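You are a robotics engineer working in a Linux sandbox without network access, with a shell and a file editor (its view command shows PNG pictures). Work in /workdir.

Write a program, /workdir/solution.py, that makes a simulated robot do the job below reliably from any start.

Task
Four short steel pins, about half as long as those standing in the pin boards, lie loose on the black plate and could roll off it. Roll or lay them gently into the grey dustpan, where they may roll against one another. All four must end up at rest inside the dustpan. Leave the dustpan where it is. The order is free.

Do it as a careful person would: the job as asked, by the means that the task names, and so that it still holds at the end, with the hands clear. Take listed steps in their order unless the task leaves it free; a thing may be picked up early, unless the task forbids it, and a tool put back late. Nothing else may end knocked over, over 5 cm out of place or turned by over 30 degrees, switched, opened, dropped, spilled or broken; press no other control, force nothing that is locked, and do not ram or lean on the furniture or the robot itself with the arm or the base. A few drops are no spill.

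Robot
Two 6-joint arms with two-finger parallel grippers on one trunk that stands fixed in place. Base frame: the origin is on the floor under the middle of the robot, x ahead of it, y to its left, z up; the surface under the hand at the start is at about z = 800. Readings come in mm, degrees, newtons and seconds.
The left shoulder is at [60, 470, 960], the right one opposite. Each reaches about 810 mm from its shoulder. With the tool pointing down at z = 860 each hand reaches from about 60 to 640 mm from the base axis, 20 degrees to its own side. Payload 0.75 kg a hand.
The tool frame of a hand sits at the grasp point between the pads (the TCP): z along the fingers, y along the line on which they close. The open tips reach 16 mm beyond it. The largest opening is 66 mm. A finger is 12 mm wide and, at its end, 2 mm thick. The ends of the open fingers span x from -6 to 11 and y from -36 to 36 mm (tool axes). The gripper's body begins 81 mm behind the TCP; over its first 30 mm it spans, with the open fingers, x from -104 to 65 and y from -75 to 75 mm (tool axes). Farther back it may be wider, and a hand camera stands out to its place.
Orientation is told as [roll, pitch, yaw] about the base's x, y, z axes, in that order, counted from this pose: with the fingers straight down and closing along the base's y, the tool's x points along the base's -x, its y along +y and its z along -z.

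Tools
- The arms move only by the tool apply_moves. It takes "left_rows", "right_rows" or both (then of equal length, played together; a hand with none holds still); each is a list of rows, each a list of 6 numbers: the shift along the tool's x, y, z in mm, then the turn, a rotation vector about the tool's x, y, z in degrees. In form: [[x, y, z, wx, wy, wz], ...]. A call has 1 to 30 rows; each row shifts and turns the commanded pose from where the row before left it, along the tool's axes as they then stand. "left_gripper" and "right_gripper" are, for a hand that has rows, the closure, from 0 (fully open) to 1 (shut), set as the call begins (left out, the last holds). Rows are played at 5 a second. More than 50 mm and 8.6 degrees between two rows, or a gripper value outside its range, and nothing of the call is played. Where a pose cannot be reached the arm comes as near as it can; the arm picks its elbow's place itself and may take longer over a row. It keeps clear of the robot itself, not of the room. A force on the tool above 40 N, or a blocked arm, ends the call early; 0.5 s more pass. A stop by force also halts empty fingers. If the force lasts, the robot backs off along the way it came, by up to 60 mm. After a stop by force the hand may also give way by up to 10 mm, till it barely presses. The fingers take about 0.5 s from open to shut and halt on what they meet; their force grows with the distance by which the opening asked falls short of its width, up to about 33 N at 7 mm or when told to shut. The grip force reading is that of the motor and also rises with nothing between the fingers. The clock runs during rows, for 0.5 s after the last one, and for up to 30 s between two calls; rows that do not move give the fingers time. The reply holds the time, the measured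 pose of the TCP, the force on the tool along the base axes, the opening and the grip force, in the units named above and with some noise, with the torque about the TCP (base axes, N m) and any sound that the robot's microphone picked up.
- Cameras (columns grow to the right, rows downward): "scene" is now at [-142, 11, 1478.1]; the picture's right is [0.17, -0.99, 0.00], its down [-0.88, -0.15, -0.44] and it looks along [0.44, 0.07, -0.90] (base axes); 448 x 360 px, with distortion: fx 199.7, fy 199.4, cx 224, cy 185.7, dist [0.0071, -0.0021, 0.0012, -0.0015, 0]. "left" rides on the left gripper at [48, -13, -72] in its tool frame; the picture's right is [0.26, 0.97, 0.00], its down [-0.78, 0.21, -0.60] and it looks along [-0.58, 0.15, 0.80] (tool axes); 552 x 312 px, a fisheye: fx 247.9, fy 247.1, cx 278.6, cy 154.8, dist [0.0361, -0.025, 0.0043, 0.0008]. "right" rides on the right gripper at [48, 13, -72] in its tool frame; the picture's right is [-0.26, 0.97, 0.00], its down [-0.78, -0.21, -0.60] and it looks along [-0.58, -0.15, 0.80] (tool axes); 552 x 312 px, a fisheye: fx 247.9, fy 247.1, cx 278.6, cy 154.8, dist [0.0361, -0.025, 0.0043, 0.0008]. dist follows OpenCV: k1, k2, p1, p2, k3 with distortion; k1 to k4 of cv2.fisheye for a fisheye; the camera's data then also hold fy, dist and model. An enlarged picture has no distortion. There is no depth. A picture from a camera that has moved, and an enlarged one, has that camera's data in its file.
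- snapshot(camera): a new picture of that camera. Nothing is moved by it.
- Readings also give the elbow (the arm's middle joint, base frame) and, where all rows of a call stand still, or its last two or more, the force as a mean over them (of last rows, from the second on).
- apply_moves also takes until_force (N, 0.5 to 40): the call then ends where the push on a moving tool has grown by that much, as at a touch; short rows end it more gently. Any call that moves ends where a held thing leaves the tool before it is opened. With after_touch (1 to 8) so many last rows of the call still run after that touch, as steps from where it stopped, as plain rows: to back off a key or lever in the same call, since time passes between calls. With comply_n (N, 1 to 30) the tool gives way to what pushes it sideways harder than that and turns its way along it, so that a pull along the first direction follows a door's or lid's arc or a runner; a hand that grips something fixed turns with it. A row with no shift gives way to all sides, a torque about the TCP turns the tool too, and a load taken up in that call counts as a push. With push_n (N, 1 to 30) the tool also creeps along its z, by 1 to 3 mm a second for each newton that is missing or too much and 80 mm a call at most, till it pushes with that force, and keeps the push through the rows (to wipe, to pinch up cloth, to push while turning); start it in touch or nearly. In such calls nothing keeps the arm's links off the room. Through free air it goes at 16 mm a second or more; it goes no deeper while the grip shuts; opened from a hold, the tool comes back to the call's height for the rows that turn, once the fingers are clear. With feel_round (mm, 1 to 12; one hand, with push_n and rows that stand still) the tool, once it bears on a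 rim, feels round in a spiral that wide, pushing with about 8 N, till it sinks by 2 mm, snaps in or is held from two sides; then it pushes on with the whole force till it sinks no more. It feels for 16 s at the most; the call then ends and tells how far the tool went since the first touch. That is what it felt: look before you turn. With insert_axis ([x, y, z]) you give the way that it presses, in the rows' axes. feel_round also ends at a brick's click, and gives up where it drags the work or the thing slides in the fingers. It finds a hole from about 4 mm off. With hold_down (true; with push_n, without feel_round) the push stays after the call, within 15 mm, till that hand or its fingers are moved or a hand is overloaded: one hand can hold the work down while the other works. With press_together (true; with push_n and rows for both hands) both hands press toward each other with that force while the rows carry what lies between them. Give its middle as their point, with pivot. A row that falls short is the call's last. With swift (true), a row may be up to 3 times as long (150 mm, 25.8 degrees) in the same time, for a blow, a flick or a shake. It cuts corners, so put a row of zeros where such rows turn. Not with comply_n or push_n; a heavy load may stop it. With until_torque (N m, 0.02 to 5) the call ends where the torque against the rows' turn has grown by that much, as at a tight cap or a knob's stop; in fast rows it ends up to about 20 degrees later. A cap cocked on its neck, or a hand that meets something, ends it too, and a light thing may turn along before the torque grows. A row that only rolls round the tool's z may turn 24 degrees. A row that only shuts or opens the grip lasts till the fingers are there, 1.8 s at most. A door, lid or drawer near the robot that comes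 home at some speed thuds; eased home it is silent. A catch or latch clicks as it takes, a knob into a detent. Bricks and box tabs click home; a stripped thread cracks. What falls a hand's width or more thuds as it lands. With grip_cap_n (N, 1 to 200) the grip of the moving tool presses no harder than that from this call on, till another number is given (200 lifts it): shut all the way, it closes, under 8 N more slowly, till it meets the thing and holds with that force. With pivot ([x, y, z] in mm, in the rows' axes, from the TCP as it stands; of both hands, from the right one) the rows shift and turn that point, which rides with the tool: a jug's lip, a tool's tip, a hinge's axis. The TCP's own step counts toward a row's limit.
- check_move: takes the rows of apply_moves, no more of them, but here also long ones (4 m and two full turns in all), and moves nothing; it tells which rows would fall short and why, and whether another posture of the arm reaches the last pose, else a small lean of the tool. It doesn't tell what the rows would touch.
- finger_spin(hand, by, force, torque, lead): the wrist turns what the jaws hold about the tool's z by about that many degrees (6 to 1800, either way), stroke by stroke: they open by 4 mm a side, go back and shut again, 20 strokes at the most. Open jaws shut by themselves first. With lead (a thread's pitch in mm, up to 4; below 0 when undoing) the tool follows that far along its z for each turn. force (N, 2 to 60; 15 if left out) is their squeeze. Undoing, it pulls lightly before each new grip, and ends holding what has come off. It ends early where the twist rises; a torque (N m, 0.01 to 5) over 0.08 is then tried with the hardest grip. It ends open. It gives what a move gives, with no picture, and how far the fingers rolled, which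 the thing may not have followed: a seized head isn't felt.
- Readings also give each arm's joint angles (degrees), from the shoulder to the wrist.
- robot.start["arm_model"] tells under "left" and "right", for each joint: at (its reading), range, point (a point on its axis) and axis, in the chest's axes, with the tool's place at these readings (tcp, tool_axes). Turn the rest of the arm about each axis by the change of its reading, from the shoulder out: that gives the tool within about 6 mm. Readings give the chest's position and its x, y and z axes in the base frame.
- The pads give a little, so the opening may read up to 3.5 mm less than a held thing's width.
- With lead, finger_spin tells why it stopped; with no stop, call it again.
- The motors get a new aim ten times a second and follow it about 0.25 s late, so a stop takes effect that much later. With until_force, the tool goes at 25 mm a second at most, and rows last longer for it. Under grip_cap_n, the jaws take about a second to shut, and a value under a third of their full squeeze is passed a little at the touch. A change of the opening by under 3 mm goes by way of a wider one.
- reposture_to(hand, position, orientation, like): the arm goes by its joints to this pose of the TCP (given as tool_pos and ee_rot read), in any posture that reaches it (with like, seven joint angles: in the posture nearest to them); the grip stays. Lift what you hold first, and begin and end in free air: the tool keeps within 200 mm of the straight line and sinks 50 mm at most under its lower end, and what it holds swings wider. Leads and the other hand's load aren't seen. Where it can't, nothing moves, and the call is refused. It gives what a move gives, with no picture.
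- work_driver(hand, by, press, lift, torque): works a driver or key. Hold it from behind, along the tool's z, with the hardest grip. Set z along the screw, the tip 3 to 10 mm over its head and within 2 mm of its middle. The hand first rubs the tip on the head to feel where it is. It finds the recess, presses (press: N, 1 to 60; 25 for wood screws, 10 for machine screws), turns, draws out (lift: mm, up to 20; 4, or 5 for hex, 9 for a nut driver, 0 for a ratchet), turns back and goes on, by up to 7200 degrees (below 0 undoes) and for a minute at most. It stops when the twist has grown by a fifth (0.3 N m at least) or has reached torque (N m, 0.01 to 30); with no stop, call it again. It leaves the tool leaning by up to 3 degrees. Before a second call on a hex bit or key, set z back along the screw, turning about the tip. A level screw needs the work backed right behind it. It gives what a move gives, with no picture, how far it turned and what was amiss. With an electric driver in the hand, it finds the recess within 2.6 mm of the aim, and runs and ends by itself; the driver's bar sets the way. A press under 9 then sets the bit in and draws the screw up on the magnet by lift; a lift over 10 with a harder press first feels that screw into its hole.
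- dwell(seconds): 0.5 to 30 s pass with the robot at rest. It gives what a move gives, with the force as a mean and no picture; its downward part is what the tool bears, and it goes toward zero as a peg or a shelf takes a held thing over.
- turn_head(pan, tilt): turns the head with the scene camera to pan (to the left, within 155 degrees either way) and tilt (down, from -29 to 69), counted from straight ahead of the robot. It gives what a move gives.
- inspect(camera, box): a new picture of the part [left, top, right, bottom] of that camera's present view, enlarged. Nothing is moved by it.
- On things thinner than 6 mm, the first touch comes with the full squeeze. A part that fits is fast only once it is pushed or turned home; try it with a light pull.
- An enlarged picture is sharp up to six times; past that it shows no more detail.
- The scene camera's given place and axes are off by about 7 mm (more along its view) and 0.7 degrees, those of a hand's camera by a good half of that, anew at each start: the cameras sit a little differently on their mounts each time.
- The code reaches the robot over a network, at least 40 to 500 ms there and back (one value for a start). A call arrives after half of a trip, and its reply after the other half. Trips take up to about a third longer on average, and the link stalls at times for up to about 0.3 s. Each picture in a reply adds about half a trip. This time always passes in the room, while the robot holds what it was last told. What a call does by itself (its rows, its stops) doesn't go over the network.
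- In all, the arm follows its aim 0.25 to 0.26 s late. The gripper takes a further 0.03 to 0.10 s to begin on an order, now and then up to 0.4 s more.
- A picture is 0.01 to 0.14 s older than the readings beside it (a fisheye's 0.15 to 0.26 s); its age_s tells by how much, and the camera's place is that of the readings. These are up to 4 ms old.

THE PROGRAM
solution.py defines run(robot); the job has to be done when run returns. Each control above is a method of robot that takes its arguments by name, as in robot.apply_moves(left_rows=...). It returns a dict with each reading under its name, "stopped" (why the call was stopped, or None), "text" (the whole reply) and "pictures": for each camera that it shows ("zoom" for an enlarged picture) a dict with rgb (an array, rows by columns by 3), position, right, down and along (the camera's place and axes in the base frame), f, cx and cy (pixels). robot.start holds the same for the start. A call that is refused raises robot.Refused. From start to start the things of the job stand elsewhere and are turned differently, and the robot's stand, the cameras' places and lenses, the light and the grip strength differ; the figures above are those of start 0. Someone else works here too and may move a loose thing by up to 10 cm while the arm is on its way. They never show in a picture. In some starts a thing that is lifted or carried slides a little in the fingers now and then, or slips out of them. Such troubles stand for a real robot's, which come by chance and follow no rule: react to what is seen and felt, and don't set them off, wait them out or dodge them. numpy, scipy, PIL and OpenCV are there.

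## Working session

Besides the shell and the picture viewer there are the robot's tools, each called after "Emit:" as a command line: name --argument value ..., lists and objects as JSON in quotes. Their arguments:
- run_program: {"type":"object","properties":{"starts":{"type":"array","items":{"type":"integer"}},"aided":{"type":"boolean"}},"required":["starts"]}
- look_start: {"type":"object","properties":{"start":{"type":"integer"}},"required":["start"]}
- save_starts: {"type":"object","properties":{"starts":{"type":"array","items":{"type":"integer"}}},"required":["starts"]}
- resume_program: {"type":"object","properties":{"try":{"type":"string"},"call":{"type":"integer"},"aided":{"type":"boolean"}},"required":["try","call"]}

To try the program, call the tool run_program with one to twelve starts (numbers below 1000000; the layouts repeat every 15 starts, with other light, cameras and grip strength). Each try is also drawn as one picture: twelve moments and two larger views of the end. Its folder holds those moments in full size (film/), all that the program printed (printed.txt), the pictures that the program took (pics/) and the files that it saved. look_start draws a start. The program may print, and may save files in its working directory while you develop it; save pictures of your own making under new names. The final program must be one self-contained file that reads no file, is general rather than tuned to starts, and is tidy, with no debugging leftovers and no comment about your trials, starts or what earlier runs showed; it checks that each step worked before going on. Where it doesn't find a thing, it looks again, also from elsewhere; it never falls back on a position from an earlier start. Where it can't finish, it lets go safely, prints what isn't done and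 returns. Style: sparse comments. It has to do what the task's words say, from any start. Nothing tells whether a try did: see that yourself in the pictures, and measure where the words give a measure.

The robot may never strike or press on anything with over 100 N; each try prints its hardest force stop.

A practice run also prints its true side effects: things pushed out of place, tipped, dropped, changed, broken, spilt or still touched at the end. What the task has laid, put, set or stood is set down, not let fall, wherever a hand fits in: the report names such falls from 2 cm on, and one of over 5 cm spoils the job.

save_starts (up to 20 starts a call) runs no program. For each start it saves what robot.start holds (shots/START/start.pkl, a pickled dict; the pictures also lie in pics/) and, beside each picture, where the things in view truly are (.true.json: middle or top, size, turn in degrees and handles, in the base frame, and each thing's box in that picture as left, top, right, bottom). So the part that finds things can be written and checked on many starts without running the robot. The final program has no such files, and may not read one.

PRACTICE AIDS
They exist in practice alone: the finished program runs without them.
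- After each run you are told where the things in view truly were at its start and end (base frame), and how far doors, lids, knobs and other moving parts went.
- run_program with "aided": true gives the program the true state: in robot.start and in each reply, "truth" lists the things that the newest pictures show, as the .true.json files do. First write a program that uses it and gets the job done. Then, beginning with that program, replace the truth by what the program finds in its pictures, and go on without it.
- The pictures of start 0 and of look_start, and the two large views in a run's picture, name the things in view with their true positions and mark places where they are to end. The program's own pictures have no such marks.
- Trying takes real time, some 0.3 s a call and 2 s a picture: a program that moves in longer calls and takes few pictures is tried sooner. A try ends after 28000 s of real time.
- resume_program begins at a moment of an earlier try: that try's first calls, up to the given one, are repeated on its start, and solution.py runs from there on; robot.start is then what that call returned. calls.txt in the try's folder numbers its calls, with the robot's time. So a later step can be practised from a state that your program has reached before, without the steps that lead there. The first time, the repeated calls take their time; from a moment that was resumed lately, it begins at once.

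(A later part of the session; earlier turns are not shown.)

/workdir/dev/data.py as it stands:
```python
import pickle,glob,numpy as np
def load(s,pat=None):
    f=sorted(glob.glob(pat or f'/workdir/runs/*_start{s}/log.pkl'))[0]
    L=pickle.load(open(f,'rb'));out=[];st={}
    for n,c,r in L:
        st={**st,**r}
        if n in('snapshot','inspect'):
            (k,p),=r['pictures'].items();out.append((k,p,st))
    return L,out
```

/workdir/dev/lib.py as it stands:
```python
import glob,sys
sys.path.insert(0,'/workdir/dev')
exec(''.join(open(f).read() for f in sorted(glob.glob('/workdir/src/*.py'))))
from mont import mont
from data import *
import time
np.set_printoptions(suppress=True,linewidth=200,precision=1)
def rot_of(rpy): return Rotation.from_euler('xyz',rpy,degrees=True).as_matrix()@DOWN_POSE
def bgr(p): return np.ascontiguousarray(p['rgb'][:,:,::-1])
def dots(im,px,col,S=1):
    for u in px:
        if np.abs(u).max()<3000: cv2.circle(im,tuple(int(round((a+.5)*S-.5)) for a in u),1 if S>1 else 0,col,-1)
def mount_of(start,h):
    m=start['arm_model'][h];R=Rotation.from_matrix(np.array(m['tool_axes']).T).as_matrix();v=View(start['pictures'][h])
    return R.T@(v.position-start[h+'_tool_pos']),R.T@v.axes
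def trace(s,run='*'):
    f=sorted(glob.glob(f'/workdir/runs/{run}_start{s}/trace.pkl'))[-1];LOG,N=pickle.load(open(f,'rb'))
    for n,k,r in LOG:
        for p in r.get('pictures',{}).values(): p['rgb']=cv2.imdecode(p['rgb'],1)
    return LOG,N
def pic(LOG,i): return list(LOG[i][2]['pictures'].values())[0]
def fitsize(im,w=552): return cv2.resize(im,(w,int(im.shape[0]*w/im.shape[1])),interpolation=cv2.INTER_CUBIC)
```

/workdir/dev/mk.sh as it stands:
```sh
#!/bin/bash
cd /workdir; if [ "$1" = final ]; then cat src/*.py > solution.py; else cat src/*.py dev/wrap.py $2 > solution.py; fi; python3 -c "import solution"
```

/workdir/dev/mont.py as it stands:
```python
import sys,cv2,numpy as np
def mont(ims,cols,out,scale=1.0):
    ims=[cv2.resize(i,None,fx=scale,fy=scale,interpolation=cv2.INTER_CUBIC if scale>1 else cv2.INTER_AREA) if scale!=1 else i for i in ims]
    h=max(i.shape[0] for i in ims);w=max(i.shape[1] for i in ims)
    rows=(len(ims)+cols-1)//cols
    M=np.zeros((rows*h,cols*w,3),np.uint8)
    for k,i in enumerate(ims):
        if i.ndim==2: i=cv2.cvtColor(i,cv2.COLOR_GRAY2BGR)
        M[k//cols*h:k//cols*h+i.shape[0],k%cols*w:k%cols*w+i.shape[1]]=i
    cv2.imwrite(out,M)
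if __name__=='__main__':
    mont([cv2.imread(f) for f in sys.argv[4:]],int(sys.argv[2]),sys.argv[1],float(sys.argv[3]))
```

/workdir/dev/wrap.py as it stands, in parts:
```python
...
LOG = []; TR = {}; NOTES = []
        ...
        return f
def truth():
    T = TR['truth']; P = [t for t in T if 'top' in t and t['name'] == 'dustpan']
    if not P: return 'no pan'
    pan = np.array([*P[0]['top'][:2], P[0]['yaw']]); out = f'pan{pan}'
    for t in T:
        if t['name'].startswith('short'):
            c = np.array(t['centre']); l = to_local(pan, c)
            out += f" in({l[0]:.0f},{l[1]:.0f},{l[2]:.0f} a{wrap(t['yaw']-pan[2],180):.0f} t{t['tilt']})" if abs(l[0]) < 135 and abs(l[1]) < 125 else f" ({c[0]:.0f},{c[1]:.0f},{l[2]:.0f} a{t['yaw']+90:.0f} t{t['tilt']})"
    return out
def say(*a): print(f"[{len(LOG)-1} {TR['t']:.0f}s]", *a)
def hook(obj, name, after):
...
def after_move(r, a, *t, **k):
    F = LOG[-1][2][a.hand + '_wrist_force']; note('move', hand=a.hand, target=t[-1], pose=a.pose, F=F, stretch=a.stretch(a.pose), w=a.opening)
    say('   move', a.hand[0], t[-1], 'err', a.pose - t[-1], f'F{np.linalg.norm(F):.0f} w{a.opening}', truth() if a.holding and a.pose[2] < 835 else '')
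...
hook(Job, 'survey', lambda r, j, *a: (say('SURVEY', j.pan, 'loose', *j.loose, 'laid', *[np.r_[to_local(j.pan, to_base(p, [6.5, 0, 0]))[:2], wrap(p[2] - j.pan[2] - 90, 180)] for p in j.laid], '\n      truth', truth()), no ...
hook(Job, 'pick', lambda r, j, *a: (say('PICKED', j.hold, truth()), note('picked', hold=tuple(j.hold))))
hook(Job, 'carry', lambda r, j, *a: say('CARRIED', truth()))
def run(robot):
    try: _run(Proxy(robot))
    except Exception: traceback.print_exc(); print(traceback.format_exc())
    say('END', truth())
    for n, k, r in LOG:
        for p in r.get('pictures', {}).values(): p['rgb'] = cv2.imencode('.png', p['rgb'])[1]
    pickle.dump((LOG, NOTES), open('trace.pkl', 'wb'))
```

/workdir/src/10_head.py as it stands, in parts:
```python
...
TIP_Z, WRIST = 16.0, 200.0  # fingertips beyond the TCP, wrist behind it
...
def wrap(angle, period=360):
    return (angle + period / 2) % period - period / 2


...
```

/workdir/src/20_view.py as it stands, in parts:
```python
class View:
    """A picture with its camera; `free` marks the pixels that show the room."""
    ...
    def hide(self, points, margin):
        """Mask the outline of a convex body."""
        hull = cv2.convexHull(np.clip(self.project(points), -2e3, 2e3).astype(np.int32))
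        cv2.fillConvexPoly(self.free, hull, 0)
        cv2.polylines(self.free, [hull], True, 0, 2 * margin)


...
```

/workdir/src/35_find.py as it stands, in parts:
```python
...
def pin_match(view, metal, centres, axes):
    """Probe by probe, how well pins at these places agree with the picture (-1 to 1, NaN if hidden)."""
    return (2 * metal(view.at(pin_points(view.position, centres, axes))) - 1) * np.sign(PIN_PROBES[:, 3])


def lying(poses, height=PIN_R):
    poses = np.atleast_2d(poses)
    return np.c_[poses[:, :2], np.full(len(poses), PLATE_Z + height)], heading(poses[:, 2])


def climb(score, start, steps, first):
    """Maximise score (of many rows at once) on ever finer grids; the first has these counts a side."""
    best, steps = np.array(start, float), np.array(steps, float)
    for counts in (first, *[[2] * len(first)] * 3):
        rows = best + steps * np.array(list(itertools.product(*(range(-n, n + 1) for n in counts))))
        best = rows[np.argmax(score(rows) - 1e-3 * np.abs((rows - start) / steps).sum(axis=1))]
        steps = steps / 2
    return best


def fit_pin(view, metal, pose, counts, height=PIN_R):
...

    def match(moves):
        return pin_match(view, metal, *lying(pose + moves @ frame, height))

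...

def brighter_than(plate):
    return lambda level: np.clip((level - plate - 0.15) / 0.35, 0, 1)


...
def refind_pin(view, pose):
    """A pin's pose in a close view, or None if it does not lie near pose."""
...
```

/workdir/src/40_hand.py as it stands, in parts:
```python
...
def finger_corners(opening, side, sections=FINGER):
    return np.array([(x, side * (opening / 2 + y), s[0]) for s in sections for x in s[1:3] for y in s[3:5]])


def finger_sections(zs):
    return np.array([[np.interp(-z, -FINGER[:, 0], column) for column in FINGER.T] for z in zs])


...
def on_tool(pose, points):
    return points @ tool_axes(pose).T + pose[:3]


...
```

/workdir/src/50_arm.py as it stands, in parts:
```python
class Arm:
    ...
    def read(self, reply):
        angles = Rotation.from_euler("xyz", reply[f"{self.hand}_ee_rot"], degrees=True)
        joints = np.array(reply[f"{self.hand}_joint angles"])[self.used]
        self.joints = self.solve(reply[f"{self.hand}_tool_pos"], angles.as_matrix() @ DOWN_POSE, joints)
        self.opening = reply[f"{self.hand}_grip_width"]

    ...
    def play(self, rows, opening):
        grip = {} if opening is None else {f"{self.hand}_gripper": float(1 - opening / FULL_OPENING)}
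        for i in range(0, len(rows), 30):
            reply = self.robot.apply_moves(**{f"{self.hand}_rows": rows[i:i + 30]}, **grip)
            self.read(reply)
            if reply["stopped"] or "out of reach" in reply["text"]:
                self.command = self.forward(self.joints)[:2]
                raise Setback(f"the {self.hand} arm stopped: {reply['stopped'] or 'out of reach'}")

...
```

View /workdir/dev/m1.png

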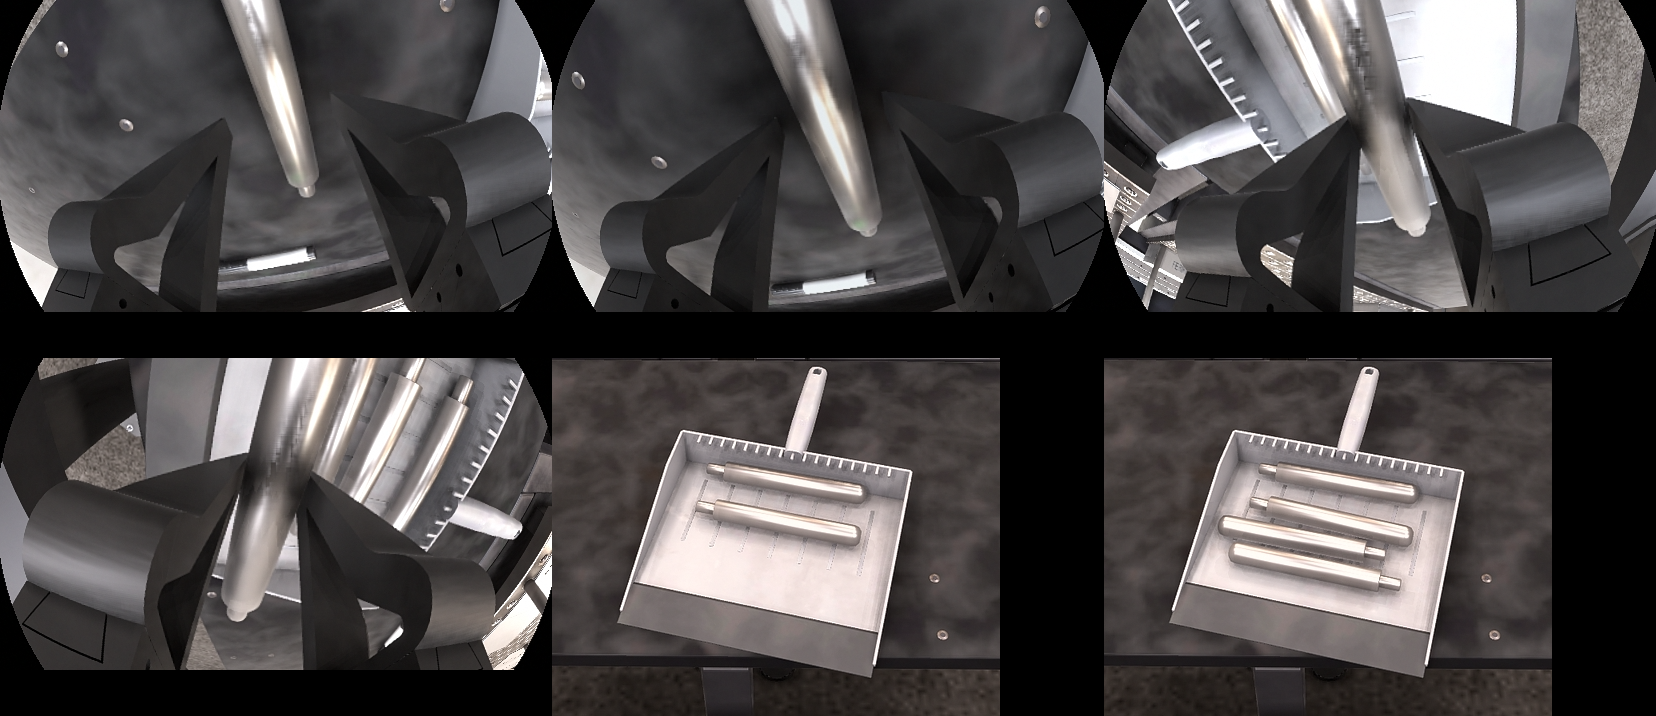

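```bash
cd /workdir && python3 - <<'E'
s=open('src/35_find.py').read()
a=s.index('    def match(moves):');b=s.index('def brighter_than')
s=s[:a]+'''    def rate(moves):
        agree = pin_match(view, metal, *lying(pose + moves @ frame, height))
        return np.nan_to_num(agree) @ weights, np.isfinite(agree) @ weights

    def mean_agreement(moves):
        score, seen = rate(moves)
        return score / (seen + 0.1)

    move = climb(mean_agreement, np.zeros(3), (4, 3, 2), counts)
    return pose + move @ frame, *np.ravel(rate(move[None]))


'''+s[b:]
s=s.replace("- 1e-3 * np.abs((rows - start) / steps).sum(axis=1))]","- 2e-4 * np.abs((rows - start) / steps).sum(axis=1))]")
open('src/35_find.py','w').write(s)
E
cat >> dev/lib.py <<'E'
def look_view(L,n):
    v=View(pic(L,n['call']));v.position,v.axes=n['view']
    sec=finger_sections(np.linspace(TIP_Z,-70,10))
    for side,i in itertools.product((1,-1),range(9)): v.hide(on_tool(n['pose'],finger_corners(n['w'],side,sec[i:i+2])),4)
    return v
E
python3 - <<'E'
exec(open('dev/lib.py').read())
L,N=trace(1)
for n in N:
    if n['kind']=='look' and n['w']>35:
        print(n['call'],round(n['pose'][2]),refind_pin(look_view(L,n),np.r_[n['pose'][:2],n['pose'][3]]),end=' | ')
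E
dev/mk.sh
```

```text
22 903 [ 344.4 -276.8   -0.9] | 24 848 [ 343.9 -276.5   -0.9] | 26 816 [ 342.9 -276.2   -0.3] | 42 903 [ 346.4 -196.7    0.3] | 44 850 None | 51 901 [ 379.7 -257.7   -8.9] | 53 850 [ 379.2 -257.2   -8.7] | 55 817 [ 379.4 -257.5   -8.1] | 62 898 [ 379.3 -257.6   -8.7] | 64 850 [ 379.1 -257.2   -8.8] | 66 817 [ 378.7 -257.    -8.2] | 73 901 [ 379.1 -257.3   -9.3] | 75 850 [ 379.8 -257.7   -8.9] | 77 847 [ 379.8 -257.6   -9.1] | 79 818 [ 379.3 -257.6   -8. ] | 96 898 [349.1 375.9  -0.5] | 98 851 [351.3 377.9  -0.5] | 100 819 [355.9 379.3  -0.3] | 107 902 [348.3 376.6  -0.4] | 109 851 [350.5 378.1  -0.5] | 111 818 [355.3 379.3  -0.5] | 118 902 [351.5 375.2  -0.6] | 120 850 [352.5 377.9  -0.7] | 122 818 [354.2 379.3  -0.6] | 140 897 [347.7 295.3  -0.2] | 142 852 [347.9 296.7  -0. ] | 144 816 [350.1 297.7  -0.6] | 
```

```bash
cd /workdir && python3 - <<'E'
s=open('dev/wrap.py').read()
s=s.replace('''def say(*a): print(f"[{len(LOG)-1} {TR['t']:.0f}s]", *a)''','''_print = print; FILE = []
def say(*a):
    if not FILE: FILE.append(open('trace.txt', 'w'))
    _print(f"[{len(LOG)-1} {TR['t']:.0f}s]", *a, file=FILE[0], flush=True)
def print(*a): say('>>>', *a); _print(f"[{len(LOG)-1}]", *a)''')
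s=s.replace("    say('END', truth())","    print('END', truth(), 'maxF', round(max(np.linalg.norm(n['F']) for n in NOTES if n['kind'] == 'move')))")
s=s.replace("say('PICKED', j.hold, truth())","say('PICKED', j.hold.centre, truth())")
s=s.replace('''def truth():
''','''def truth():
    return _truth().replace(' t90', '').replace(' a0)', ')').replace(' a-0)', ')')
def _truth():
''')
open('dev/wrap.py','w').write(s)
E
dev/mk.sh
```

```text
(no output)
```

Emit:
run_program --starts '[0,2,3,4,7,11]' --aided true

```text
start 0: the program ran to its end; ended at 216 s after 128 calls; force stops 2, the hardest at 40 N; side effects: dustpan was pushed out of place; marker was pushed out of place; picture: runs/011_start0/film.png
truly, at the start (base frame, mm): short locating pin middle [306.0, 250.0, 811.0], turned -90.0 degrees; dustpan top [473.0, -88.0, 805.0], turned -5.0 degrees; short locating pin middle [305.0, -250.0, 811.0], turned -90.0 degrees; short locating pin middle [306.0, 330.0, 811.0], turned -90.0 degrees; short locating pin middle [305.0, -330.0, 811.0], turned -90.0 degrees; dustpan middle [435.0, -85.0, 832.0], turned -5.0 degrees; locating pin middle [693.0, -197.0, 1010.0], turned -90.0 degrees
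truly, at the end (base frame, mm): short locating pin middle [463.0, -6.0, 815.0], turned 178.0 degrees; dustpan top [453.0, -5.0, 805.0], turned -2.0 degrees; short locating pin middle [397.0, -2.0, 814.0], turned 0.0 degrees; short locating pin middle [427.0, -3.0, 815.0], turned 178.0 degrees; short locating pin middle [594.0, -486.0, 811.0], turned -46.0 degrees
[30] Looking again: the right arm stopped: stopped in row 12 (right hand): the held thing left the tool; the commanded pose is now the measured one.
[70] Looking again: the left arm stopped: stopped in row 2 (left hand): the force on the tool passed its limit at 40 N (the readings are from after the stop); the commanded pose is now the measured one.
[72] Looking again: the left arm stopped: stopped in row 3 (left hand): the force on the tool passed its limit at 40 N (the readings are from after the stop); the commanded pose is now the measured one.
[128] All four pins lie in the dustpan.
[128] END pan[453.  -5.  -2.] in(10,-1,15) in(-56,1,14 a2) in(-26,1,15) (594,-486,11 a44) maxF 33

start 2: the program ran to its end; ended at 325 s after 238 calls; force stops 7, the hardest at 51 N; side effects: short pin on the floor; short pin was dropped, not set down; short locating pin was let fall 93 cm into its place; picture: runs/011_start2/film.png
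truly, at the start (base frame, mm): short locating pin middle [356.0, 200.0, 811.0], turned -90.0 degrees; dustpan top [551.0, -114.0, 805.0], turned 1.0 degrees; short locating pin middle [356.0, -300.0, 811.0], turned -90.0 degrees; short locating pin middle [356.0, 280.0, 811.0], turned -90.0 degrees; short locating pin middle [356.0, -380.0, 811.0], turned -90.0 degrees; dustpan middle [513.0, -115.0, 832.0], turned 1.0 degrees; locating pin middle [743.0, -247.0, 1010.0], turned -90.0 degrees; marker pen middle [600.0, -470.0, 809.0], turned -90.0 degrees
truly, at the end (base frame, mm): short locating pin middle [598.0, -122.0, 815.0], turned 0.0 degrees; dustpan top [553.0, -114.0, 805.0], turned 1.0 degrees; short locating pin middle [542.0, -123.0, 815.0], turned 2.0 degrees; short locating pin middle [299.0, -442.0, 11.0], turned -105.0 degrees
truly, parts that move: long blank flange turns from -100 (shut) to 100 (open) degrees: 0 at the start, 0 to 0 on the way, 0 at the end; long blank flange turns from -100 (shut) to 100 (open) degrees: -0 at the start, -0 to -0 on the way, -0 at the end
[27] Looking again: the right arm stopped: stopped in row 1 (right hand): the force on the tool passed its limit at 49 N (the readings are from after the stop); the commanded pose is now the measured one.
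[39] Looking again: the right arm stopped: stopped in row 1 (right hand): the force on the tool passed its limit at 51 N (the readings are from after the stop); the commanded pose is now the measured one.
[70] Looking again: the pin is no longer where it was.
[122] Looking again: the left arm stopped: stopped in row 1 (left hand): the force on the tool passed its limit at 40 N (the readings are from after the stop); the commanded pose is now the measured one.
[157] Looking again: the dustpan is not where it was.
[176] Looking again: the right arm stopped: stopped in row 1 (right hand): the force on the tool passed its limit at 40 N (the readings are from after the stop); the commanded pose is now the measured one.
[188] Looking again: the right arm stopped: stopped in row 1 (right hand): the force on the tool passed its limit at 40 N (the readings are from after the stop); the commanded pose is now the measured one.
[200] Looking again: the right arm stopped: stopped in row 1 (right hand): the force on the tool passed its limit at 40 N (the readings are from after the stop); the commanded pose is now the measured one.
[212] Looking again: the right arm stopped: stopped in row 1 (right hand): the force on the tool passed its limit at 40 N (the readings are from after the stop); the commanded pose is now the measured one.
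[238] All four pins lie in the dustpan.
[238] END pan[ 553. -114.    1.] in(45,-9,15 a-1) in(-67,-25,14 a1) in(-11,-9,15 a1) (299,-442,-789 a-15) maxF 35

start 3: the program ran to its end; ended at 407 s after 304 calls; force stops 0; side effects: short pin is still touched; picture: runs/011_start3/film.png
truly, at the start (base frame, mm): short locating pin middle [406.0, 250.0, 811.0], turned -90.0 degrees; dustpan top [575.0, -26.0, 805.0], turned -82.0 degrees; short locating pin middle [405.0, -250.0, 811.0], turned -90.0 degrees; short locating pin middle [406.0, 330.0, 811.0], turned -90.0 degrees; short locating pin middle [405.0, -330.0, 811.0], turned -90.0 degrees; dustpan middle [570.0, 11.0, 832.0], turned -82.0 degrees
truly, at the end (base frame, mm): short locating pin middle [417.0, 205.0, 811.0], turned -90.0 degrees; dustpan top [575.0, -26.0, 805.0], turned -82.0 degrees; short locating pin middle [560.0, -9.0, 814.0], turned -82.0 degrees; short locating pin middle [452.0, 322.0, 829.0], turned -94.0 degrees; short locating pin middle [550.0, 40.0, 814.0], turned 98.0 degrees; dustpan middle [570.0, 11.0, 832.0], turned -82.0 degrees
[67] Looking again: the pin is no longer where it was.
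[80] Looking again: there is no free spot on the plate within reach.
[102] Looking again: there is no free spot on the plate within reach.
[124] Looking again: there is no free spot on the plate within reach.
[143] Looking again: there is no free spot on the plate within reach.
[163] Looking again: there is no free spot on the plate within reach.
[183] Looking again: there is no free spot on the plate within reach.
[203] Looking again: there is no free spot on the plate within reach.
[223] Looking again: there is no free spot on the plate within reach.
[242] Looking again: there is no free spot on the plate within reach.
[264] Looking again: there is no free spot on the plate within reach.
[284] Looking again: there is no free spot on the plate within reach.
[304] Looking again: there is no free spot on the plate within reach.
[304] Not done.
[304] END pan[575. -26. -82.] (417,205,11) in(-19,-12,14) (451,322,29 a-4 t89) in(-69,-16,14) maxF 29

start 4: the program ran to its end; ended at 259 s after 189 calls; force stops 15, the hardest at 72 N; side effects: none; picture: runs/011_start4/film.png
truly, at the start (base frame, mm): short locating pin middle [306.0, 300.0, 811.0], turned -90.0 degrees; dustpan top [365.0, 140.0, 805.0], turned 179.0 degrees; short locating pin middle [306.0, -200.0, 811.0], turned -90.0 degrees; short locating pin middle [306.0, 380.0, 811.0], turned -90.0 degrees; short locating pin middle [306.0, -280.0, 811.0], turned -90.0 degrees; dustpan middle [403.0, 139.0, 832.0], turned 179.0 degrees; locating pin middle [693.0, -147.0, 1010.0], turned -90.0 degrees
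truly, at the end (base frame, mm): short locating pin middle [306.0, 300.0, 811.0], turned -90.0 degrees; dustpan top [365.0, 140.0, 805.0], turned 179.0 degrees; short locating pin middle [306.0, -200.0, 811.0], turned -90.0 degrees; short locating pin middle [306.0, 380.0, 811.0], turned -90.0 degrees; short locating pin middle [319.0, -342.0, 811.0], turned -98.0 degrees; marker pen middle [550.0, -370.0, 809.0], turned -90.0 degrees; dustpan middle [403.0, 139.0, 832.0], turned 179.0 degrees; locating pin middle [695.0, -400.0, 1029.0], turned -90.0 degrees
rce on the tool passed its limit at 60 N (the readings are from after the stop); the commanded pose is now the measured one.
[75] Looking again: the right arm stopped: stopped in row 1 (right hand): the force on the tool passed its limit at 60 N (the readings are from after the stop); the commanded pose is now the measured one.
[87] Looking again: the right arm stopped: stopped in row 1 (right hand): the force on the tool passed its limit at 66 N (the readings are from after the stop); the commanded pose is now the measured one.
[99] Looking again: the right arm stopped: stopped in row 1 (right hand): the force on the tool passed its limit at 60 N (the readings are from after the stop); the commanded pose is now the measured one.
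[111] Looking again: the right arm stopped: stopped in row 1 (right hand): the force on the tool passed its limit at 59 N (the readings are from after the stop); the commanded pose is now the measured one.
[123] Looking again: the right arm stopped: stopped in row 1 (right hand): the force on the tool passed its limit at 55 N (the readings are from after the stop); the commanded pose is now the measured one.
[133] Looking again: the right arm stopped: stopped in row 5 (right hand): the force on the tool passed its limit at 40 N (the readings are from after the stop); the commanded pose is now the measured one.
[143] Looking again: the right arm stopped: stopped in row 5 (right hand): the force on the tool passed its limit at 40 N (the readings are from after the stop); the commanded pose is now the measured one.
[153] Looking again: the right arm stopped: stopped in row 5 (right hand): the force on the tool passed its limit at 40 N (the readings are from after the stop); the commanded pose is now the measured one.
[165] Looking again: the right arm stopped: stopped in row 1 (right hand): the force on the tool passed its limit at 68 N (the readings are from after the stop); the commanded pose is now the measured one.
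[177] Looking again: the right arm stopped: stopped in row 1 (right hand): the force on the tool passed its limit at 72 N (the readings are from after the stop); the commanded pose is now the measured one.
[189] Looking again: the right arm stopped: stopped in row 1 (right hand): the force on the tool passed its limit at 64 N (the readings are from after the stop); the commanded pose is now the measured one.
[189] Not done.
[189] END pan[365. 140. 179.] (306,300,11) (306,-200,11) (306,380,11) (319,-342,11 a-8) maxF 32

start 7: the program ran to its end; ended at 242 s after 156 calls; force stops 0; side effects: none; picture: runs/011_start7/film.png
truly, at the start (base frame, mm): short locating pin middle [356.0, 250.0, 811.0], turned -90.0 degrees; dustpan top [556.0, 57.0, 805.0], turned 87.0 degrees; short locating pin middle [355.0, -250.0, 811.0], turned -90.0 degrees; short locating pin middle [356.0, 330.0, 811.0], turned -90.0 degrees; short locating pin middle [355.0, -330.0, 811.0], turned -90.0 degrees; dustpan middle [554.0, 19.0, 832.0], turned 87.0 degrees
truly, at the end (base frame, mm): short locating pin middle [545.0, -1.0, 814.0], turned 87.0 degrees; dustpan top [556.0, 57.0, 805.0], turned 87.0 degrees; short locating pin middle [554.0, 108.0, 815.0], turned -93.0 degrees; short locating pin middle [537.0, 26.0, 814.0], turned -93.0 degrees; short locating pin middle [551.0, 68.0, 815.0], turned -93.0 degrees
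[24] Looking again: the pin is no longer where it was.
[156] All four pins lie in the dustpan.
[156] END pan[556.  57.  87.] in(-58,8,14) in(51,5,15) in(-32,17,14) in(11,6,15) maxF 34

start 11: the program ran to its end; ended at 163 s after 103 calls; force stops 0; side effects: none; picture: runs/011_start11/film.png
truly, at the start (base frame, mm): short locating pin middle [406.0, 250.0, 811.0], turned -90.0 degrees; dustpan top [555.0, 3.0, 805.0], turned -95.0 degrees; short locating pin middle [406.0, -250.0, 811.0], turned -90.0 degrees; short locating pin middle [406.0, 330.0, 811.0], turned -90.0 degrees; short locating pin middle [406.0, -330.0, 811.0], turned -90.0 degrees; dustpan middle [558.0, 41.0, 832.0], turned -95.0 degrees
truly, at the end (base frame, mm): short locating pin middle [554.0, 51.0, 814.0], turned 83.0 degrees; dustpan top [555.0, 7.0, 805.0], turned -95.0 degrees; short locating pin middle [535.0, -40.0, 815.0], turned -95.0 degrees; short locating pin middle [557.0, 73.0, 814.0], turned 83.0 degrees; short locating pin middle [534.0, -5.0, 815.0], turned -95.0 degrees
[103] All four pins lie in the dustpan.
[103] END pan[555.   7. -95.] in(-44,-5,14 a-2) in(49,-16,15) in(-66,-4,14 a-2) in(14,-20,15) maxF 35
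```

```bash
cd /workdir && echo S0; awk -F'[][ ]' '$2>=21 && $2<=73' runs/011_start0/trace.txt | cut -c1-215 | sed 's/  */ /g' | head -50
```

```text
S0
[21 38s] move r [ 304.2 -327.5 902.1 -0.5 0. 10. ] err [-2.9 3.1 -0.9 0.3 -0.1 -0.2] F11 w44.0 
[22 38s] refind [ 300. -327.5 -2. ] exp [ 302.5 -327.5 -0.5]
[23 40s] move r [ 301.7 -327.5 849.1 -2. 0. 10. ] err [1.5 2.2 2.6 0.1 0.2 0.1] F9 w44.0 
[24 40s] refind [ 300.5 -327.5 -1.2] exp [ 300. -327.5 -2. ]
[25 43s] move r [ 302.2 -327.5 815.6 -1.2 0. 10. ] err [ 0. 0.8 1.5 0.1 -0. 0.1] F19 w44.1 
[26 43s] refind [ 302.5 -327.9 0.2] exp [ 300.5 -327.5 -1.2]
[27 45s] grip 0 21.2 pan[473. -88. -5.] (306,250,11) (305,-250,11) (306,330,11) (305,-331,11)
[28 47s] move r [ 302.6 -328.3 842.2 -1.1 0.1 10.2] err [-2.5 -1. -4.2 0. -0.1 -0.8] F14 w20.9 
[28 47s] PICKED [1.2 0. 6. ] pan[473. -88. -5.] (306,250,11) (305,-250,11) (306,330,11) (303,-332,32 a0 t89)
[29 49s] move r [ 300.1 -329.2 885. -1. -0. 9.3] err [ 0.8 -0.6 -0.9 -0.2 -0.3 0. ] F13 w20.9 
[30 52s] >>> Looking again: the right arm stopped: stopped in row 12 (right hand): the held thing left the tool; the commanded pose is now the measured one.
[31 54s] move r [ 401.9 -168.4 903.4 56.7 8. 8.7] err [-0. -4.5 10.2 -0.2 -0.9 1.2] F9 w0.0 
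[32 57s] move r [ 190. -430. 1060. 0. 0. 0.] err [-1. 0.2 3.6 -0.1 1.2 1. ] F8 w0.0 
[35 57s] SURVEY [475.1 -86.2 -5.6] loose [306.5 332.9 -0.5] [305.5 253.2 -0.8] [ 303. -206.4 -0.2] laid 
[35 57s] TASK right [ 303. -206.4 -0.2] cost7 [ 304.7 -206.4 817.1 -0.2 0. 10. ] 44.0
[36 63s] move r [ 304.7 -206.4 902.1 -0.2 0. 10. ] err [-3.5 1. -7. -0. -1.5 0.4] F13 w43.6 
[37 63s] refind [ 298. -206. -1.8] exp [ 303. -206.4 -0.2]
[38 66s] move r [ 299.7 -206. 849.1 -1.8 0. 10. ] err [ 1.7 0.2 0.8 0.2 -0. 0.6] F8 w43.6 
[39 66s] refind [ 297.5 -206.3 -0.8] exp [ 298. -206. -1.8]
[40 68s] move r [ 299.2 -206.4 815.6 -0.8 0. 10. ] err [ 2.7 -0.6 1.3 -0.2 -0.2 0.1] F8 w43.6 
[41 68s] refind [ 300. -207.1 -0.2] exp [ 297.5 -206.3 -0.8]
[42 70s] grip 0 20.9 pan[473. -88. -5.] (306,250,11) (305,-211,11 a180) (306,330,11) (594,-486,11 a44)
[43 72s] move r [ 302. -207.1 841.4 -0.9 -0. 10. ] err [-3.5 -2.6 -3.6 -0.1 -0.6 -0.8] F13 w20.9 
[43 72s] PICKED [ 3. -0. 5.7] pan[473. -88. -5.] (306,250,11) (302,-213,32 a180 t89) (306,330,11) (594,-486,11 a44)
[44 74s] move r [ 298.5 -209.7 885. -0.9 -0.6 9.2] err [-0.9 0.5 0.8 0.1 0.2 -0. ] F13 w20.9 
[45 78s] move r [446.1 -87.8 885. 84.4 12. 10. ] err [-1.8 0.8 1.6 0.7 -0.1 0.9] F27 w20.9 
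[45 78s] CARRIED pan[473. -88. -5.] (306,250,11) in(-31,-1,83 a0 t92) (306,330,11) (594,-486,11 a44)
[46 78s] sight [471.9 -84.1 -5.6] exp [475.1 -86.2 -5.6] jerr [-1.4 0.3 -0.8 3.9 1.4 -2.7]
[47 80s] move r [442.9 -85.7 855.6 84.4 12. 10. ] err [ 2.3 -0.2 -1. -0. 0.1 -0.1] F10 w20.9 
[48 81s] move r [442.9 -85.7 855.6 84.4 12. 10. ] err [ 0.3 -0.4 -4. -0.1 0.2 -0.2] F30 w20.9 
[49 82s] move r [442.9 -85.7 855.6 84.4 12. 10. ] err [-0.8 0.1 -1.7 -0. 0.2 -0.2] F18 w20.9 
[50 84s] move r [442.9 -85.7 831.6 84.4 12. 10. ] err [ 0.4 1.4 7.5 0.4 -0.5 0.6] F6 w20.9 
[51 86s] move r [442.9 -85.7 823.6 84.4 12. 10. ] err [-1.1 -0.3 -0.8 -0.2 0.3 -0.3] F14 w20.9 pan[473. -88. -5.] (306,250,11) in(-33,0,17 a0 t91) (306,330,11) (594,-486,11 a44)
[52 87s] grip 29.0 28.9 pan[479. -87. -5.] (306,250,11) in(-38,-0,14) (306,330,11) (594,-486,11 a44)
[53 89s] move r [447.7 -85.2 847.8 84.1 12. 10.2] err [-1. -0.9 -2.4 0.1 0.4 -0.4] F9 w28.9 
[54 94s] move r [ 190. -430. 1060. 0. 0. 0.] err [-2.2 1.1 3. -0.2 1.4 0.8] F12 w28.9 
[57 94s] SURVEY [480.8 -85. -5.4] loose [306.5 333.2 -0.5] [306. 253.5 -0.8] laid [-31.1 -0.5 -0.2] 
[57 94s] TASK left [306. 253.5 -0.8] cost18 [304.9 253.5 817.6 -0.8 0. 33. ] 44.0
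[58 99s] move l [304.9 253.5 902.6 -0.8 0. 33. ] err [-6.4 -7.5 1.7 -0.7 -1.3 0.5] F8 w44.2 
[59 99s] refind [297.5 254.7 -1.8] exp [306. 253.5 -0.8]
[60 102s] move l [296.4 254.8 849.6 -1.8 0. 33. ] err [ 1.5 -1.3 -0.2 -0.1 0.1 -0.3] F7 w44.2 
[61 102s] refind [300.4 252.4 -2. ] exp [297.5 254.7 -1.8]
[62 104s] move l [299.4 252.4 816.1 -2. 0. 33. ] err [ 0.3 0.3 1.3 0.1 -0.1 0.4] F15 w44.2 
[63 104s] refind [313.4 251.9 -2. ] exp [300.4 252.4 -2. ]
[64 106s] grip 0 21.1 pan[479. -87. -5.] (306,251,11) in(-38,-0,14) (306,330,11) (594,-486,11 a44)
[65 108s] move l [300. 252.8 842.5 -2. -0. 33.5] err [-1.1 0.6 -4.5 0.1 0.3 -0.5] F13 w20.8 
[65 108s] PICKED [-7.5 -0. 12.9] pan[479. -87. -5.] (304,252,32 a-1) in(-38,-0,14) (306,330,11) (594,-486,11 a44)
[66 110s] move l [298.9 253.4 885. -1.9 0.3 33. ] err [ 0.7 0.2 0.1 -0.2 0.1 -0.2] F14 w20.8 
[67 114s] move l [488.1 -79.8 885. -95.4 12. 33.5] err [-8.2 -1.6 -5.9 -0.4 -1.1 -0.8] F32 w20.8 
[67 114s] CARRIED pan[479. -87. -5.] in(-0,1,74 a-1 t91) in(-38,-0,14) (306,330,11) (594,-486,11 a44)
```

```bash
cd /workdir && echo S4; sed 's/  */ /g' runs/011_start4/trace.txt | cut -c1-200 | sed -n '17,34p'; echo S2;  sed 's/  */ /g' runs/011_start2/trace.txt | cut -c1-200 | sed -n '17,27p'
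```

```text
S4
[20 31s] TASK right [ 295.5 -280.8 0.5] cost17 [ 295.2 -280.8 817.8 0.5 0. 26. ] 44.0
[21 36s] move r [ 295.2 -280.8 902.8 0.5 0. 26. ] err [-3.7 7. 2.1 0.5 0.5 0.5] F12 w43.8 
[22 36s] refind [ 300. -281.8 -1.5] exp [ 295.5 -280.8 0.5]
[23 38s] move r [ 299.7 -281.8 849.8 -1.5 0. 26. ] err [ 0.4 0.4 -0.3 0.3 0.4 0.2] F8 w43.8 
[24 38s] refind [ 309. -281.7 -0.8] exp [ 300. -281.8 -1.5]
[25 41s] move r [ 308.7 -281.7 816.3 -0.8 0. 26. ] err [-0.3 0.6 4. -1. 0.4 0.6] F29 w44.7 
[26 41s] refind [ 318. -281.8 -0.5] exp [ 309. -281.7 -0.8]
[27 42s] >>> Looking again: the right arm stopped: stopped in row 1 (right hand): the force on the tool passed its limit at 59 N (the readings are from after the stop); the commanded pose is now the m
[28 44s] move r [ 310.8 -290.6 845.5 -0.8 -2.6 26.9] err [-1.4 4.1 2.2 -1.1 1.7 -0.1] F12 w41.5 
[29 47s] move r [ 190. -430. 1060. 0. 0. 0.] err [-4.6 -5.1 -5.7 -0.2 1. -0.5] F8 w41.5 
[32 47s] SURVEY [ 361. 141. -180.8] loose [295. 302.9 -0.8] [ 295.5 -200.4 0.5] [ 298. -285.8 -0.8] [296. 383.1 -0.8] laid 
 truth pan[365. 140. 179.] (306,300,11) (306,-200,11) (306,380,11) (307,-285,11 a-1)
[32 47s] TASK right [ 298. -285.8 -0.8] cost17 [ 297.7 -285.7 817.8 -0.8 0. 26. ] 44.0
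[33 52s] move r [ 297.7 -285.7 902.8 -0.8 0. 26. ] err [-2.5 18.4 2.5 1.2 1.1 1.1] F10 w43.8 
[34 52s] refind [ 302.5 -287.7 -2.8] exp [ 298. -285.8 -0.8]
[35 54s] move r [ 302.2 -287.7 849.8 -2.8 0. 26. ] err [ 0.7 1.8 0.8 0.2 -0.2 0.4] F8 w43.8 
[36 54s] refind [ 310.5 -286.6 -2.5] exp [ 302.5 -287.7 -2.8]
[37 56s] move r [ 310.2 -286.6 816.3 -2.5 0. 26. ] err [-0.6 1.5 4. -0.6 0.4 0.1] F21 w44.1 
S2
[20 28s] TASK right [ 347.5 -379.6 -0.5] cost13 [ 348.2 -379.6 817.6 -0.5 0. 18. ] 44.0
[21 33s] move r [ 348.2 -379.6 902.6 -0.5 0. 18. ] err [-1.6 3.2 -2.3 0.3 -0. -0.6] F9 w44.1 
[22 33s] refind [ 355.5 -378.9 -1.2] exp [ 347.5 -379.6 -0.5]
[23 35s] move r [ 356.2 -379. 849.6 -1.2 0. 18. ] err [-0.1 0.6 2. 0. 0.2 0.2] F8 w44.1 
[24 35s] refind [ 357.5 -377.1 -0.2] exp [ 355.5 -378.9 -1.2]
[25 37s] move r [ 358.2 -377.1 816.1 -0.2 0. 18. ] err [ 1.4 -0.5 3.8 -0.4 0.3 0.4] F28 w44.2 
[26 37s] refind [ 360.5 -377.1 0.2] exp [ 357.5 -377.1 -0.2]
[27 38s] >>> Looking again: the right arm stopped: stopped in row 1 (right hand): the force on the tool passed its limit at 49 N (the readings are from after the stop); the commanded pose is now the m
[28 40s] move r [ 359.9 -382.2 845.7 -0.9 -0.1 18.2] err [1.1 1.8 1.2 0.5 0.4 0.2] F12 w35.3 
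[29 42s] move r [ 190. -430. 1060. 0. 0. 0.] err [-1. -3.3 -2.1 -0.7 -0.7 0.3] F10 w35.3 
[32 42s] SURVEY [ 549.8 -114.3 0.4] loose [350.5 201.4 0. ] [352.5 281.4 0. ] [ 347.6 -390.5 358.2] [ 349.5 -299.6 -0.2] laid 
```

```bash
cd /workdir && sed 's/  */ /g' runs/011_start2/trace.txt | grep -v 'move\|refind' | cut -c1-170 | sed -n '8,60p'; python3 - <<'E'
exec(open('dev/lib.py').read())
R=[];S=[]
for s in (1,0,2,3,4,7,11):
    L,N=trace(s);M=[n for n in N if n['kind']=='move']
    for a,b in zip(M,M[1:]):
        if b['target'][2]<817 and b['w']>35:
            nxt=[x for x in L[b['call']+1:b['call']+3] if x[0]=='apply_moves']
            R.append((round(b['pose'][2]-b['target'][2],1),a['F'][2],b['F'][2],round(b['pose'][5]),int(bool(nxt[0][2]['stopped'])),nxt[0][2][b['hand']+'_wrist_force'][2]))
    S+=[(n['stretch'],np.linalg.norm(n['F']),n['w']<23) for n in M]
print(sorted(R,key=lambda r:r[2])[::2].__repr__().replace('np.float64',''))
S=np.array(S,float)
for lo in range(500,590,10):
    m=(S[:,0]>lo)&(S[:,0]<=lo+10)&(S[:,2]>0)
    if m.any(): print(lo,m.sum(),np.percentile(S[m,1],[50,90,100]))
E
```

```text
[27 38s] >>> Looking again: the right arm stopped: stopped in row 1 (right hand): the force on the tool passed its limit at 49 N (the readings are from after the stop); t
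[32 42s] SURVEY [ 549.8 -114.3 0.4] loose [350.5 201.4 0. ] [352.5 281.4 0. ] [ 347.6 -390.5 358.2] [ 349.5 -299.6 -0.2] laid 
 truth pan[ 551. -114. 1.] (356,200,11) (356,-300,11) (356,280,11) (356,-391,11 a-2)
[32 42s] TASK right [ 347.6 -390.5 358.2] cost13 [ 348.3 -390.5 817.6 -1.8 0. 18. ] 44.0
[39 52s] >>> Looking again: the right arm stopped: stopped in row 1 (right hand): the force on the tool passed its limit at 51 N (the readings are from after the stop); t
[44 57s] SURVEY [ 549.7 -114.4 0.4] loose [350.5 201.5 0. ] [353. 281.1 0. ] [ 349.5 -299.6 -0.2] laid 
 truth pan[ 551. -114. 1.] (356,200,11) (356,-300,11) (356,280,11) (299,-442,-789 a-15)
[44 57s] TASK right [ 349.5 -299.6 -0.2] cost13 [ 350.2 -299.6 817.6 -0.2 0. 18. ] 44.0
[51 67s] grip 0 21.5 pan[ 551. -114. 1.] (356,200,11) (357,-308,11 a-1) (356,280,11) (299,-442,-789 a-15)
[52 69s] PICKED [-0.1 0. 9.4] pan[ 551. -114. 1.] (356,200,11) (353,-303,29 a-1) (356,280,11) (299,-442,-789 a-15)
[54 74s] CARRIED pan[ 551. -114. 1.] (356,200,11) in(-23,-29,77 a-2 t91) (356,280,11) (299,-442,-789 a-15)
[55 74s] sight [ 546.8 -111. 0.4] exp [ 549.7 -114.4 0.4] jerr [-1.7 0.4 -1.1 4.6 2. 0.9]
[59 80s] grip 29.0 29.2 pan[ 553. -114. 1.] (356,200,11) in(-25,-24,14 a-1) (356,280,11) (299,-442,-789 a-15)
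[64 87s] SURVEY [ 551.8 -113.1 0.4] loose [350.5 202.5 0. ] [352.5 282.5 0. ] laid [-25.7 -13.9 0.1] 
 truth pan[ 553. -114. 1.] (356,200,11) in(-25,-24,15 a-1) (356,280,11) (299,-442,-789 a-15)
[64 87s] TASK left [352.5 282.5 0. ] cost25 relay [355.2 282.5 816. 0. 0. 0. ] 44.0
[70 94s] >>> Looking again: the pin is no longer where it was.
[75 99s] SURVEY [ 551.8 -113. 0.4] loose [352.5 202.5 -0.5] [432.5 273.9 0. ] laid [-25.7 -13.9 0.1] 
 truth pan[ 553. -114. 1.] (356,200,11) in(-25,-24,15 a-1) (434,271,11) (299,-442,-789 a-15)
[75 99s] TASK left [432.5 273.9 0. ] cost25 relay [435.2 273.9 816. 0. 0. 0. ] 44.0
[82 110s] grip 0 20.9 pan[ 553. -114. 1.] (356,200,11) in(-25,-24,15 a-1) (434,278,11 a1) (299,-442,-789 a-15)
[83 111s] PICKED [ 3.5 -0. 5. ] pan[ 553. -114. 1.] (356,200,11) in(-25,-24,15 a-1) (431,275,28 a1 t89) (299,-442,-789 a-15)
[85 116s] CARRIED pan[ 553. -114. 1.] (356,200,11) in(-25,-24,15 a-1) (378,-11,80 a30) (299,-442,-789 a-15)
[89 122s] grip 29.0 29.0 pan[ 553. -114. 1.] (356,200,11) in(-25,-24,15 a-1) (377,-11,11 a31) (299,-442,-789 a-15)
[94 128s] SURVEY [ 551.7 -113.1 0.4] loose [350.5 202.5 0. ] [374. -13.6 30.2] laid [-25.7 -13.9 0.1] 
 truth pan[ 553. -114. 1.] (356,200,11) in(-25,-24,15 a-1) (377,-11,11 a31) (299,-442,-789 a-15)
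[94 128s] TASK right [374. -13.6 30.2] cost5 [374.6 -13.3 817.6 30.2 0. 18. ] 44.0
[101 140s] grip 0 21.0 pan[ 553. -114. 1.] (356,200,11) in(-25,-24,15 a-1) (377,-10,11 a31) (299,-442,-789 a-15)
[102 141s] PICKED [ 5.1 -0. 7.4] pan[ 553. -114. 1.] (356,200,11) in(-25,-24,15 a-1) (374,-13,29 a31 t89) (299,-442,-789 a-15)
[104 146s] CARRIED pan[ 553. -114. 1.] (356,200,11) in(-25,-24,15 a-1) in(16,-11,96 a1 t91) (299,-442,-789 a-15)
[105 146s] sight [ 549.5 -111.5 0.4] exp [ 551.7 -113.1 0.4] jerr [-1.8 0.4 -0.8 5. 1.6 0.1]
[110 154s] grip 29.0 29.3 pan[ 553. -114. 1.] (356,200,11) in(-67,-25,14 a1) in(-15,-9,15 a1) (299,-442,-789 a-15)
[115 160s] SURVEY [ 551.7 -113.2 0.4] loose [350.5 202.5 0. ] laid [-41.8 -13.9 0.1] [-10.8 -0.5 0.2] 
 truth pan[ 553. -114. 1.] (356,200,11) in(-67,-25,14 a1) in(-11,-9,15 a1) (299,-442,-789 a-15)
[115 160s] TASK left [350.5 202.5 0. ] cost26 relay [353.2 202.5 816. 0. 0. 0. ] 44.0
[122 170s] >>> Looking again: the left arm stopped: stopped in row 1 (left hand): the force on the tool passed its limit at 40 N (the readings are from after the stop); t
[127 174s] SURVEY [ 551.7 -113.2 0.4] loose [351.5 210.4 -0.2] laid [-41.8 -13.9 0.1] [-10.8 -0.5 0.2] 
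 truth pan[ 553. -114. 1.] (356,208,11) in(-67,-25,14 a1) in(-11,-9,15 a1) (299,-442,-789 a-15)
[127 174s] TASK left [351.5 210.4 -0.2] cost26 relay [354.2 210.4 816. -0.2 0. 0. ] 44.0
[134 185s] grip 0 21.0 pan[ 553. -114. 1.] (356,214,11) in(-67,-25,14 a1) in(-11,-9,15 a1) (299,-442,-789 a-15)
[135 186s] PICKED [ 3.4 -0. 5. ] pan[ 553. -114. 1.] (354,210,29) in(-67,-25,14 a1) in(-11,-9,15 a1) (299,-442,-789 a-15)
[137 191s] CARRIED pan[ 553. -114. 1.] (375,-8,76 a29) in(-67,-25,14 a1) in(-11,-9,15 a1) (299,-442,-789 a-15)
[141 196s] grip 29.0 28.7 pan[ 553. -114. 1.] (375,-7,11 a30) in(-67,-25,14 a1) in(-11,-9,15 a1) (299,-442,-789 a-15)
[146 202s] SURVEY [ 551.6 -113.1 0.4] loose [370.4 -9.5 29.5] laid [-41.8 -13.9 0.1] [-10.8 -0.5 0.2] 
 truth pan[ 553. -114. 1.] (375,-7,11 a30) in(-67,-25,14 a1) in(-11,-9,15 a1) (299,-442,-789 a-15)
[146 202s] TASK right [370.4 -9.5 29.5] cost6 [371. -9.2 817.6 29.5 0. 18. ] 44.0
[153 214s] grip 0 20.9 pan[ 553. -114. 1.] (374,-6,11 a30) in(-67,-25,14 a1) in(-11,-9,15 a1) (299,-442,-789 a-15)
[154 215s] PICKED [-2.5 -0. 8.1] pan[ 553. -114. 1.] (371,-9,25 a31 t89) in(-67,-25,14 a1) in(-11,-9,15 a1) (299,-442,-789 a-15)
[156 220s] CARRIED pan[ 553. -114. 1.] in(32,-12,97 a-1 t91) in(-67,-25,14 a1) in(-11,-9,15 a1) (299,-442,-789 a-15)
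[157 220s] sight None exp [ 551.6 -113.1 0.4] jerr [-1.8 0.4 -0.8 5. 1.6 0.1]
[157 220s] >>> Looking again: the dustpan is not where it was.
[159 226s] CARRIED pan[ 553. -114. 1.] (395,-374,75 a1) in(-67,-25,14 a1) in(-11,-9,15 a1) (299,-442,-789 a-15)
[164 233s] grip 29.0 29.5 pan[ 553. -114. 1.] (400,-374,11) in(-67,-25,14 a1) in(-11,-9,15 a1) (299,-442,-789 a-15)
[((1.1), 4.5, 4.2, 33, 0, 4.3), ((-0.1), 6.8, 4.8, 10, 0, 3.6), ((1.3), 6.7, 5.5, 0, 0, 9.7), ((0.3), 6.1, 5.6, 0, 0, 9.3), ((1.1), 6.7, 5.8, 10, 0, -9.4), ((-0.2), 7.9, 5.8, 0, 0, 10.0), ((1.4), 6.4, 6.2, 10, 0, -9.6), ((1.9), 5.5, 6.3, 0, 0, 8.7), ((1.3), 7.1, 6.5, 10, 0, 7.0), ((0.3), 8.0, 7.0, 18, 0, 10.7), ((0.6), 6.0, 7.1, 0, 0, 7.4), ((0.4), 7.1, 8.3, 26, 0, 7.1), ((-0.2), 5.7, 8.4, 18, 0, 8.5), ((0.3), 7.7, 9.8, 18, 0, 10.9), ((1.6), 6.1, 11.0, 0, 1, 1.8), ((1.3), 5.8, 11.6, 0, 0, 12.3), ((2.0), 6.9, 11.9, 26, 0, 12.2), ((2.0), 6.2, 12.9, 18, 0, 8.3), ((1.3), 6.9, 14.3, 0, 0, 17.2), ((2.3), 6.9, 15.4, 18, 1, 0.7), ((2.3), 8.1, 17.4, 18, 1, 3.5), ((1.5), 8.3, 18.8, 10, 0, 18.4), ((4.2), 7.0, 19.7, 18, 0, 17.6), ((2.4), 8.5, 21.0, 18, 1, 0.4), ((4.1), 7.1, 22.9, 26, 1, 9.4), ((4.2), 6.8, 23.1, 27, 1, 21.7), ((4.0), 8.1, 23.9, 18, 1, 1.2), ((4.3), 7.6, 24.1, 26, 1, 11.3), ((4.0), 7.5, 25.1, 27, 1, 17.9), ((2.7), 6.9, 25.9, 10, 0, 22.5), ((4.2), 7.5, 27.0, 27, 1, 12.3)]
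500 2 [11.6 11.7 11.7]
510 5 [ 5.2  8.8 10.9]
520 7 [11.1 22.3 22.5]
530 7 [ 5.6 11.1 11.3]
540 44 [23.2 28.4 31.1]
550 29 [23.1 29.1 34.1]
560 23 [10.3 31.7 35.2]
570 9 [26.3 33.2 34.1]
580 2 [32.6 34.1 34.5]
```

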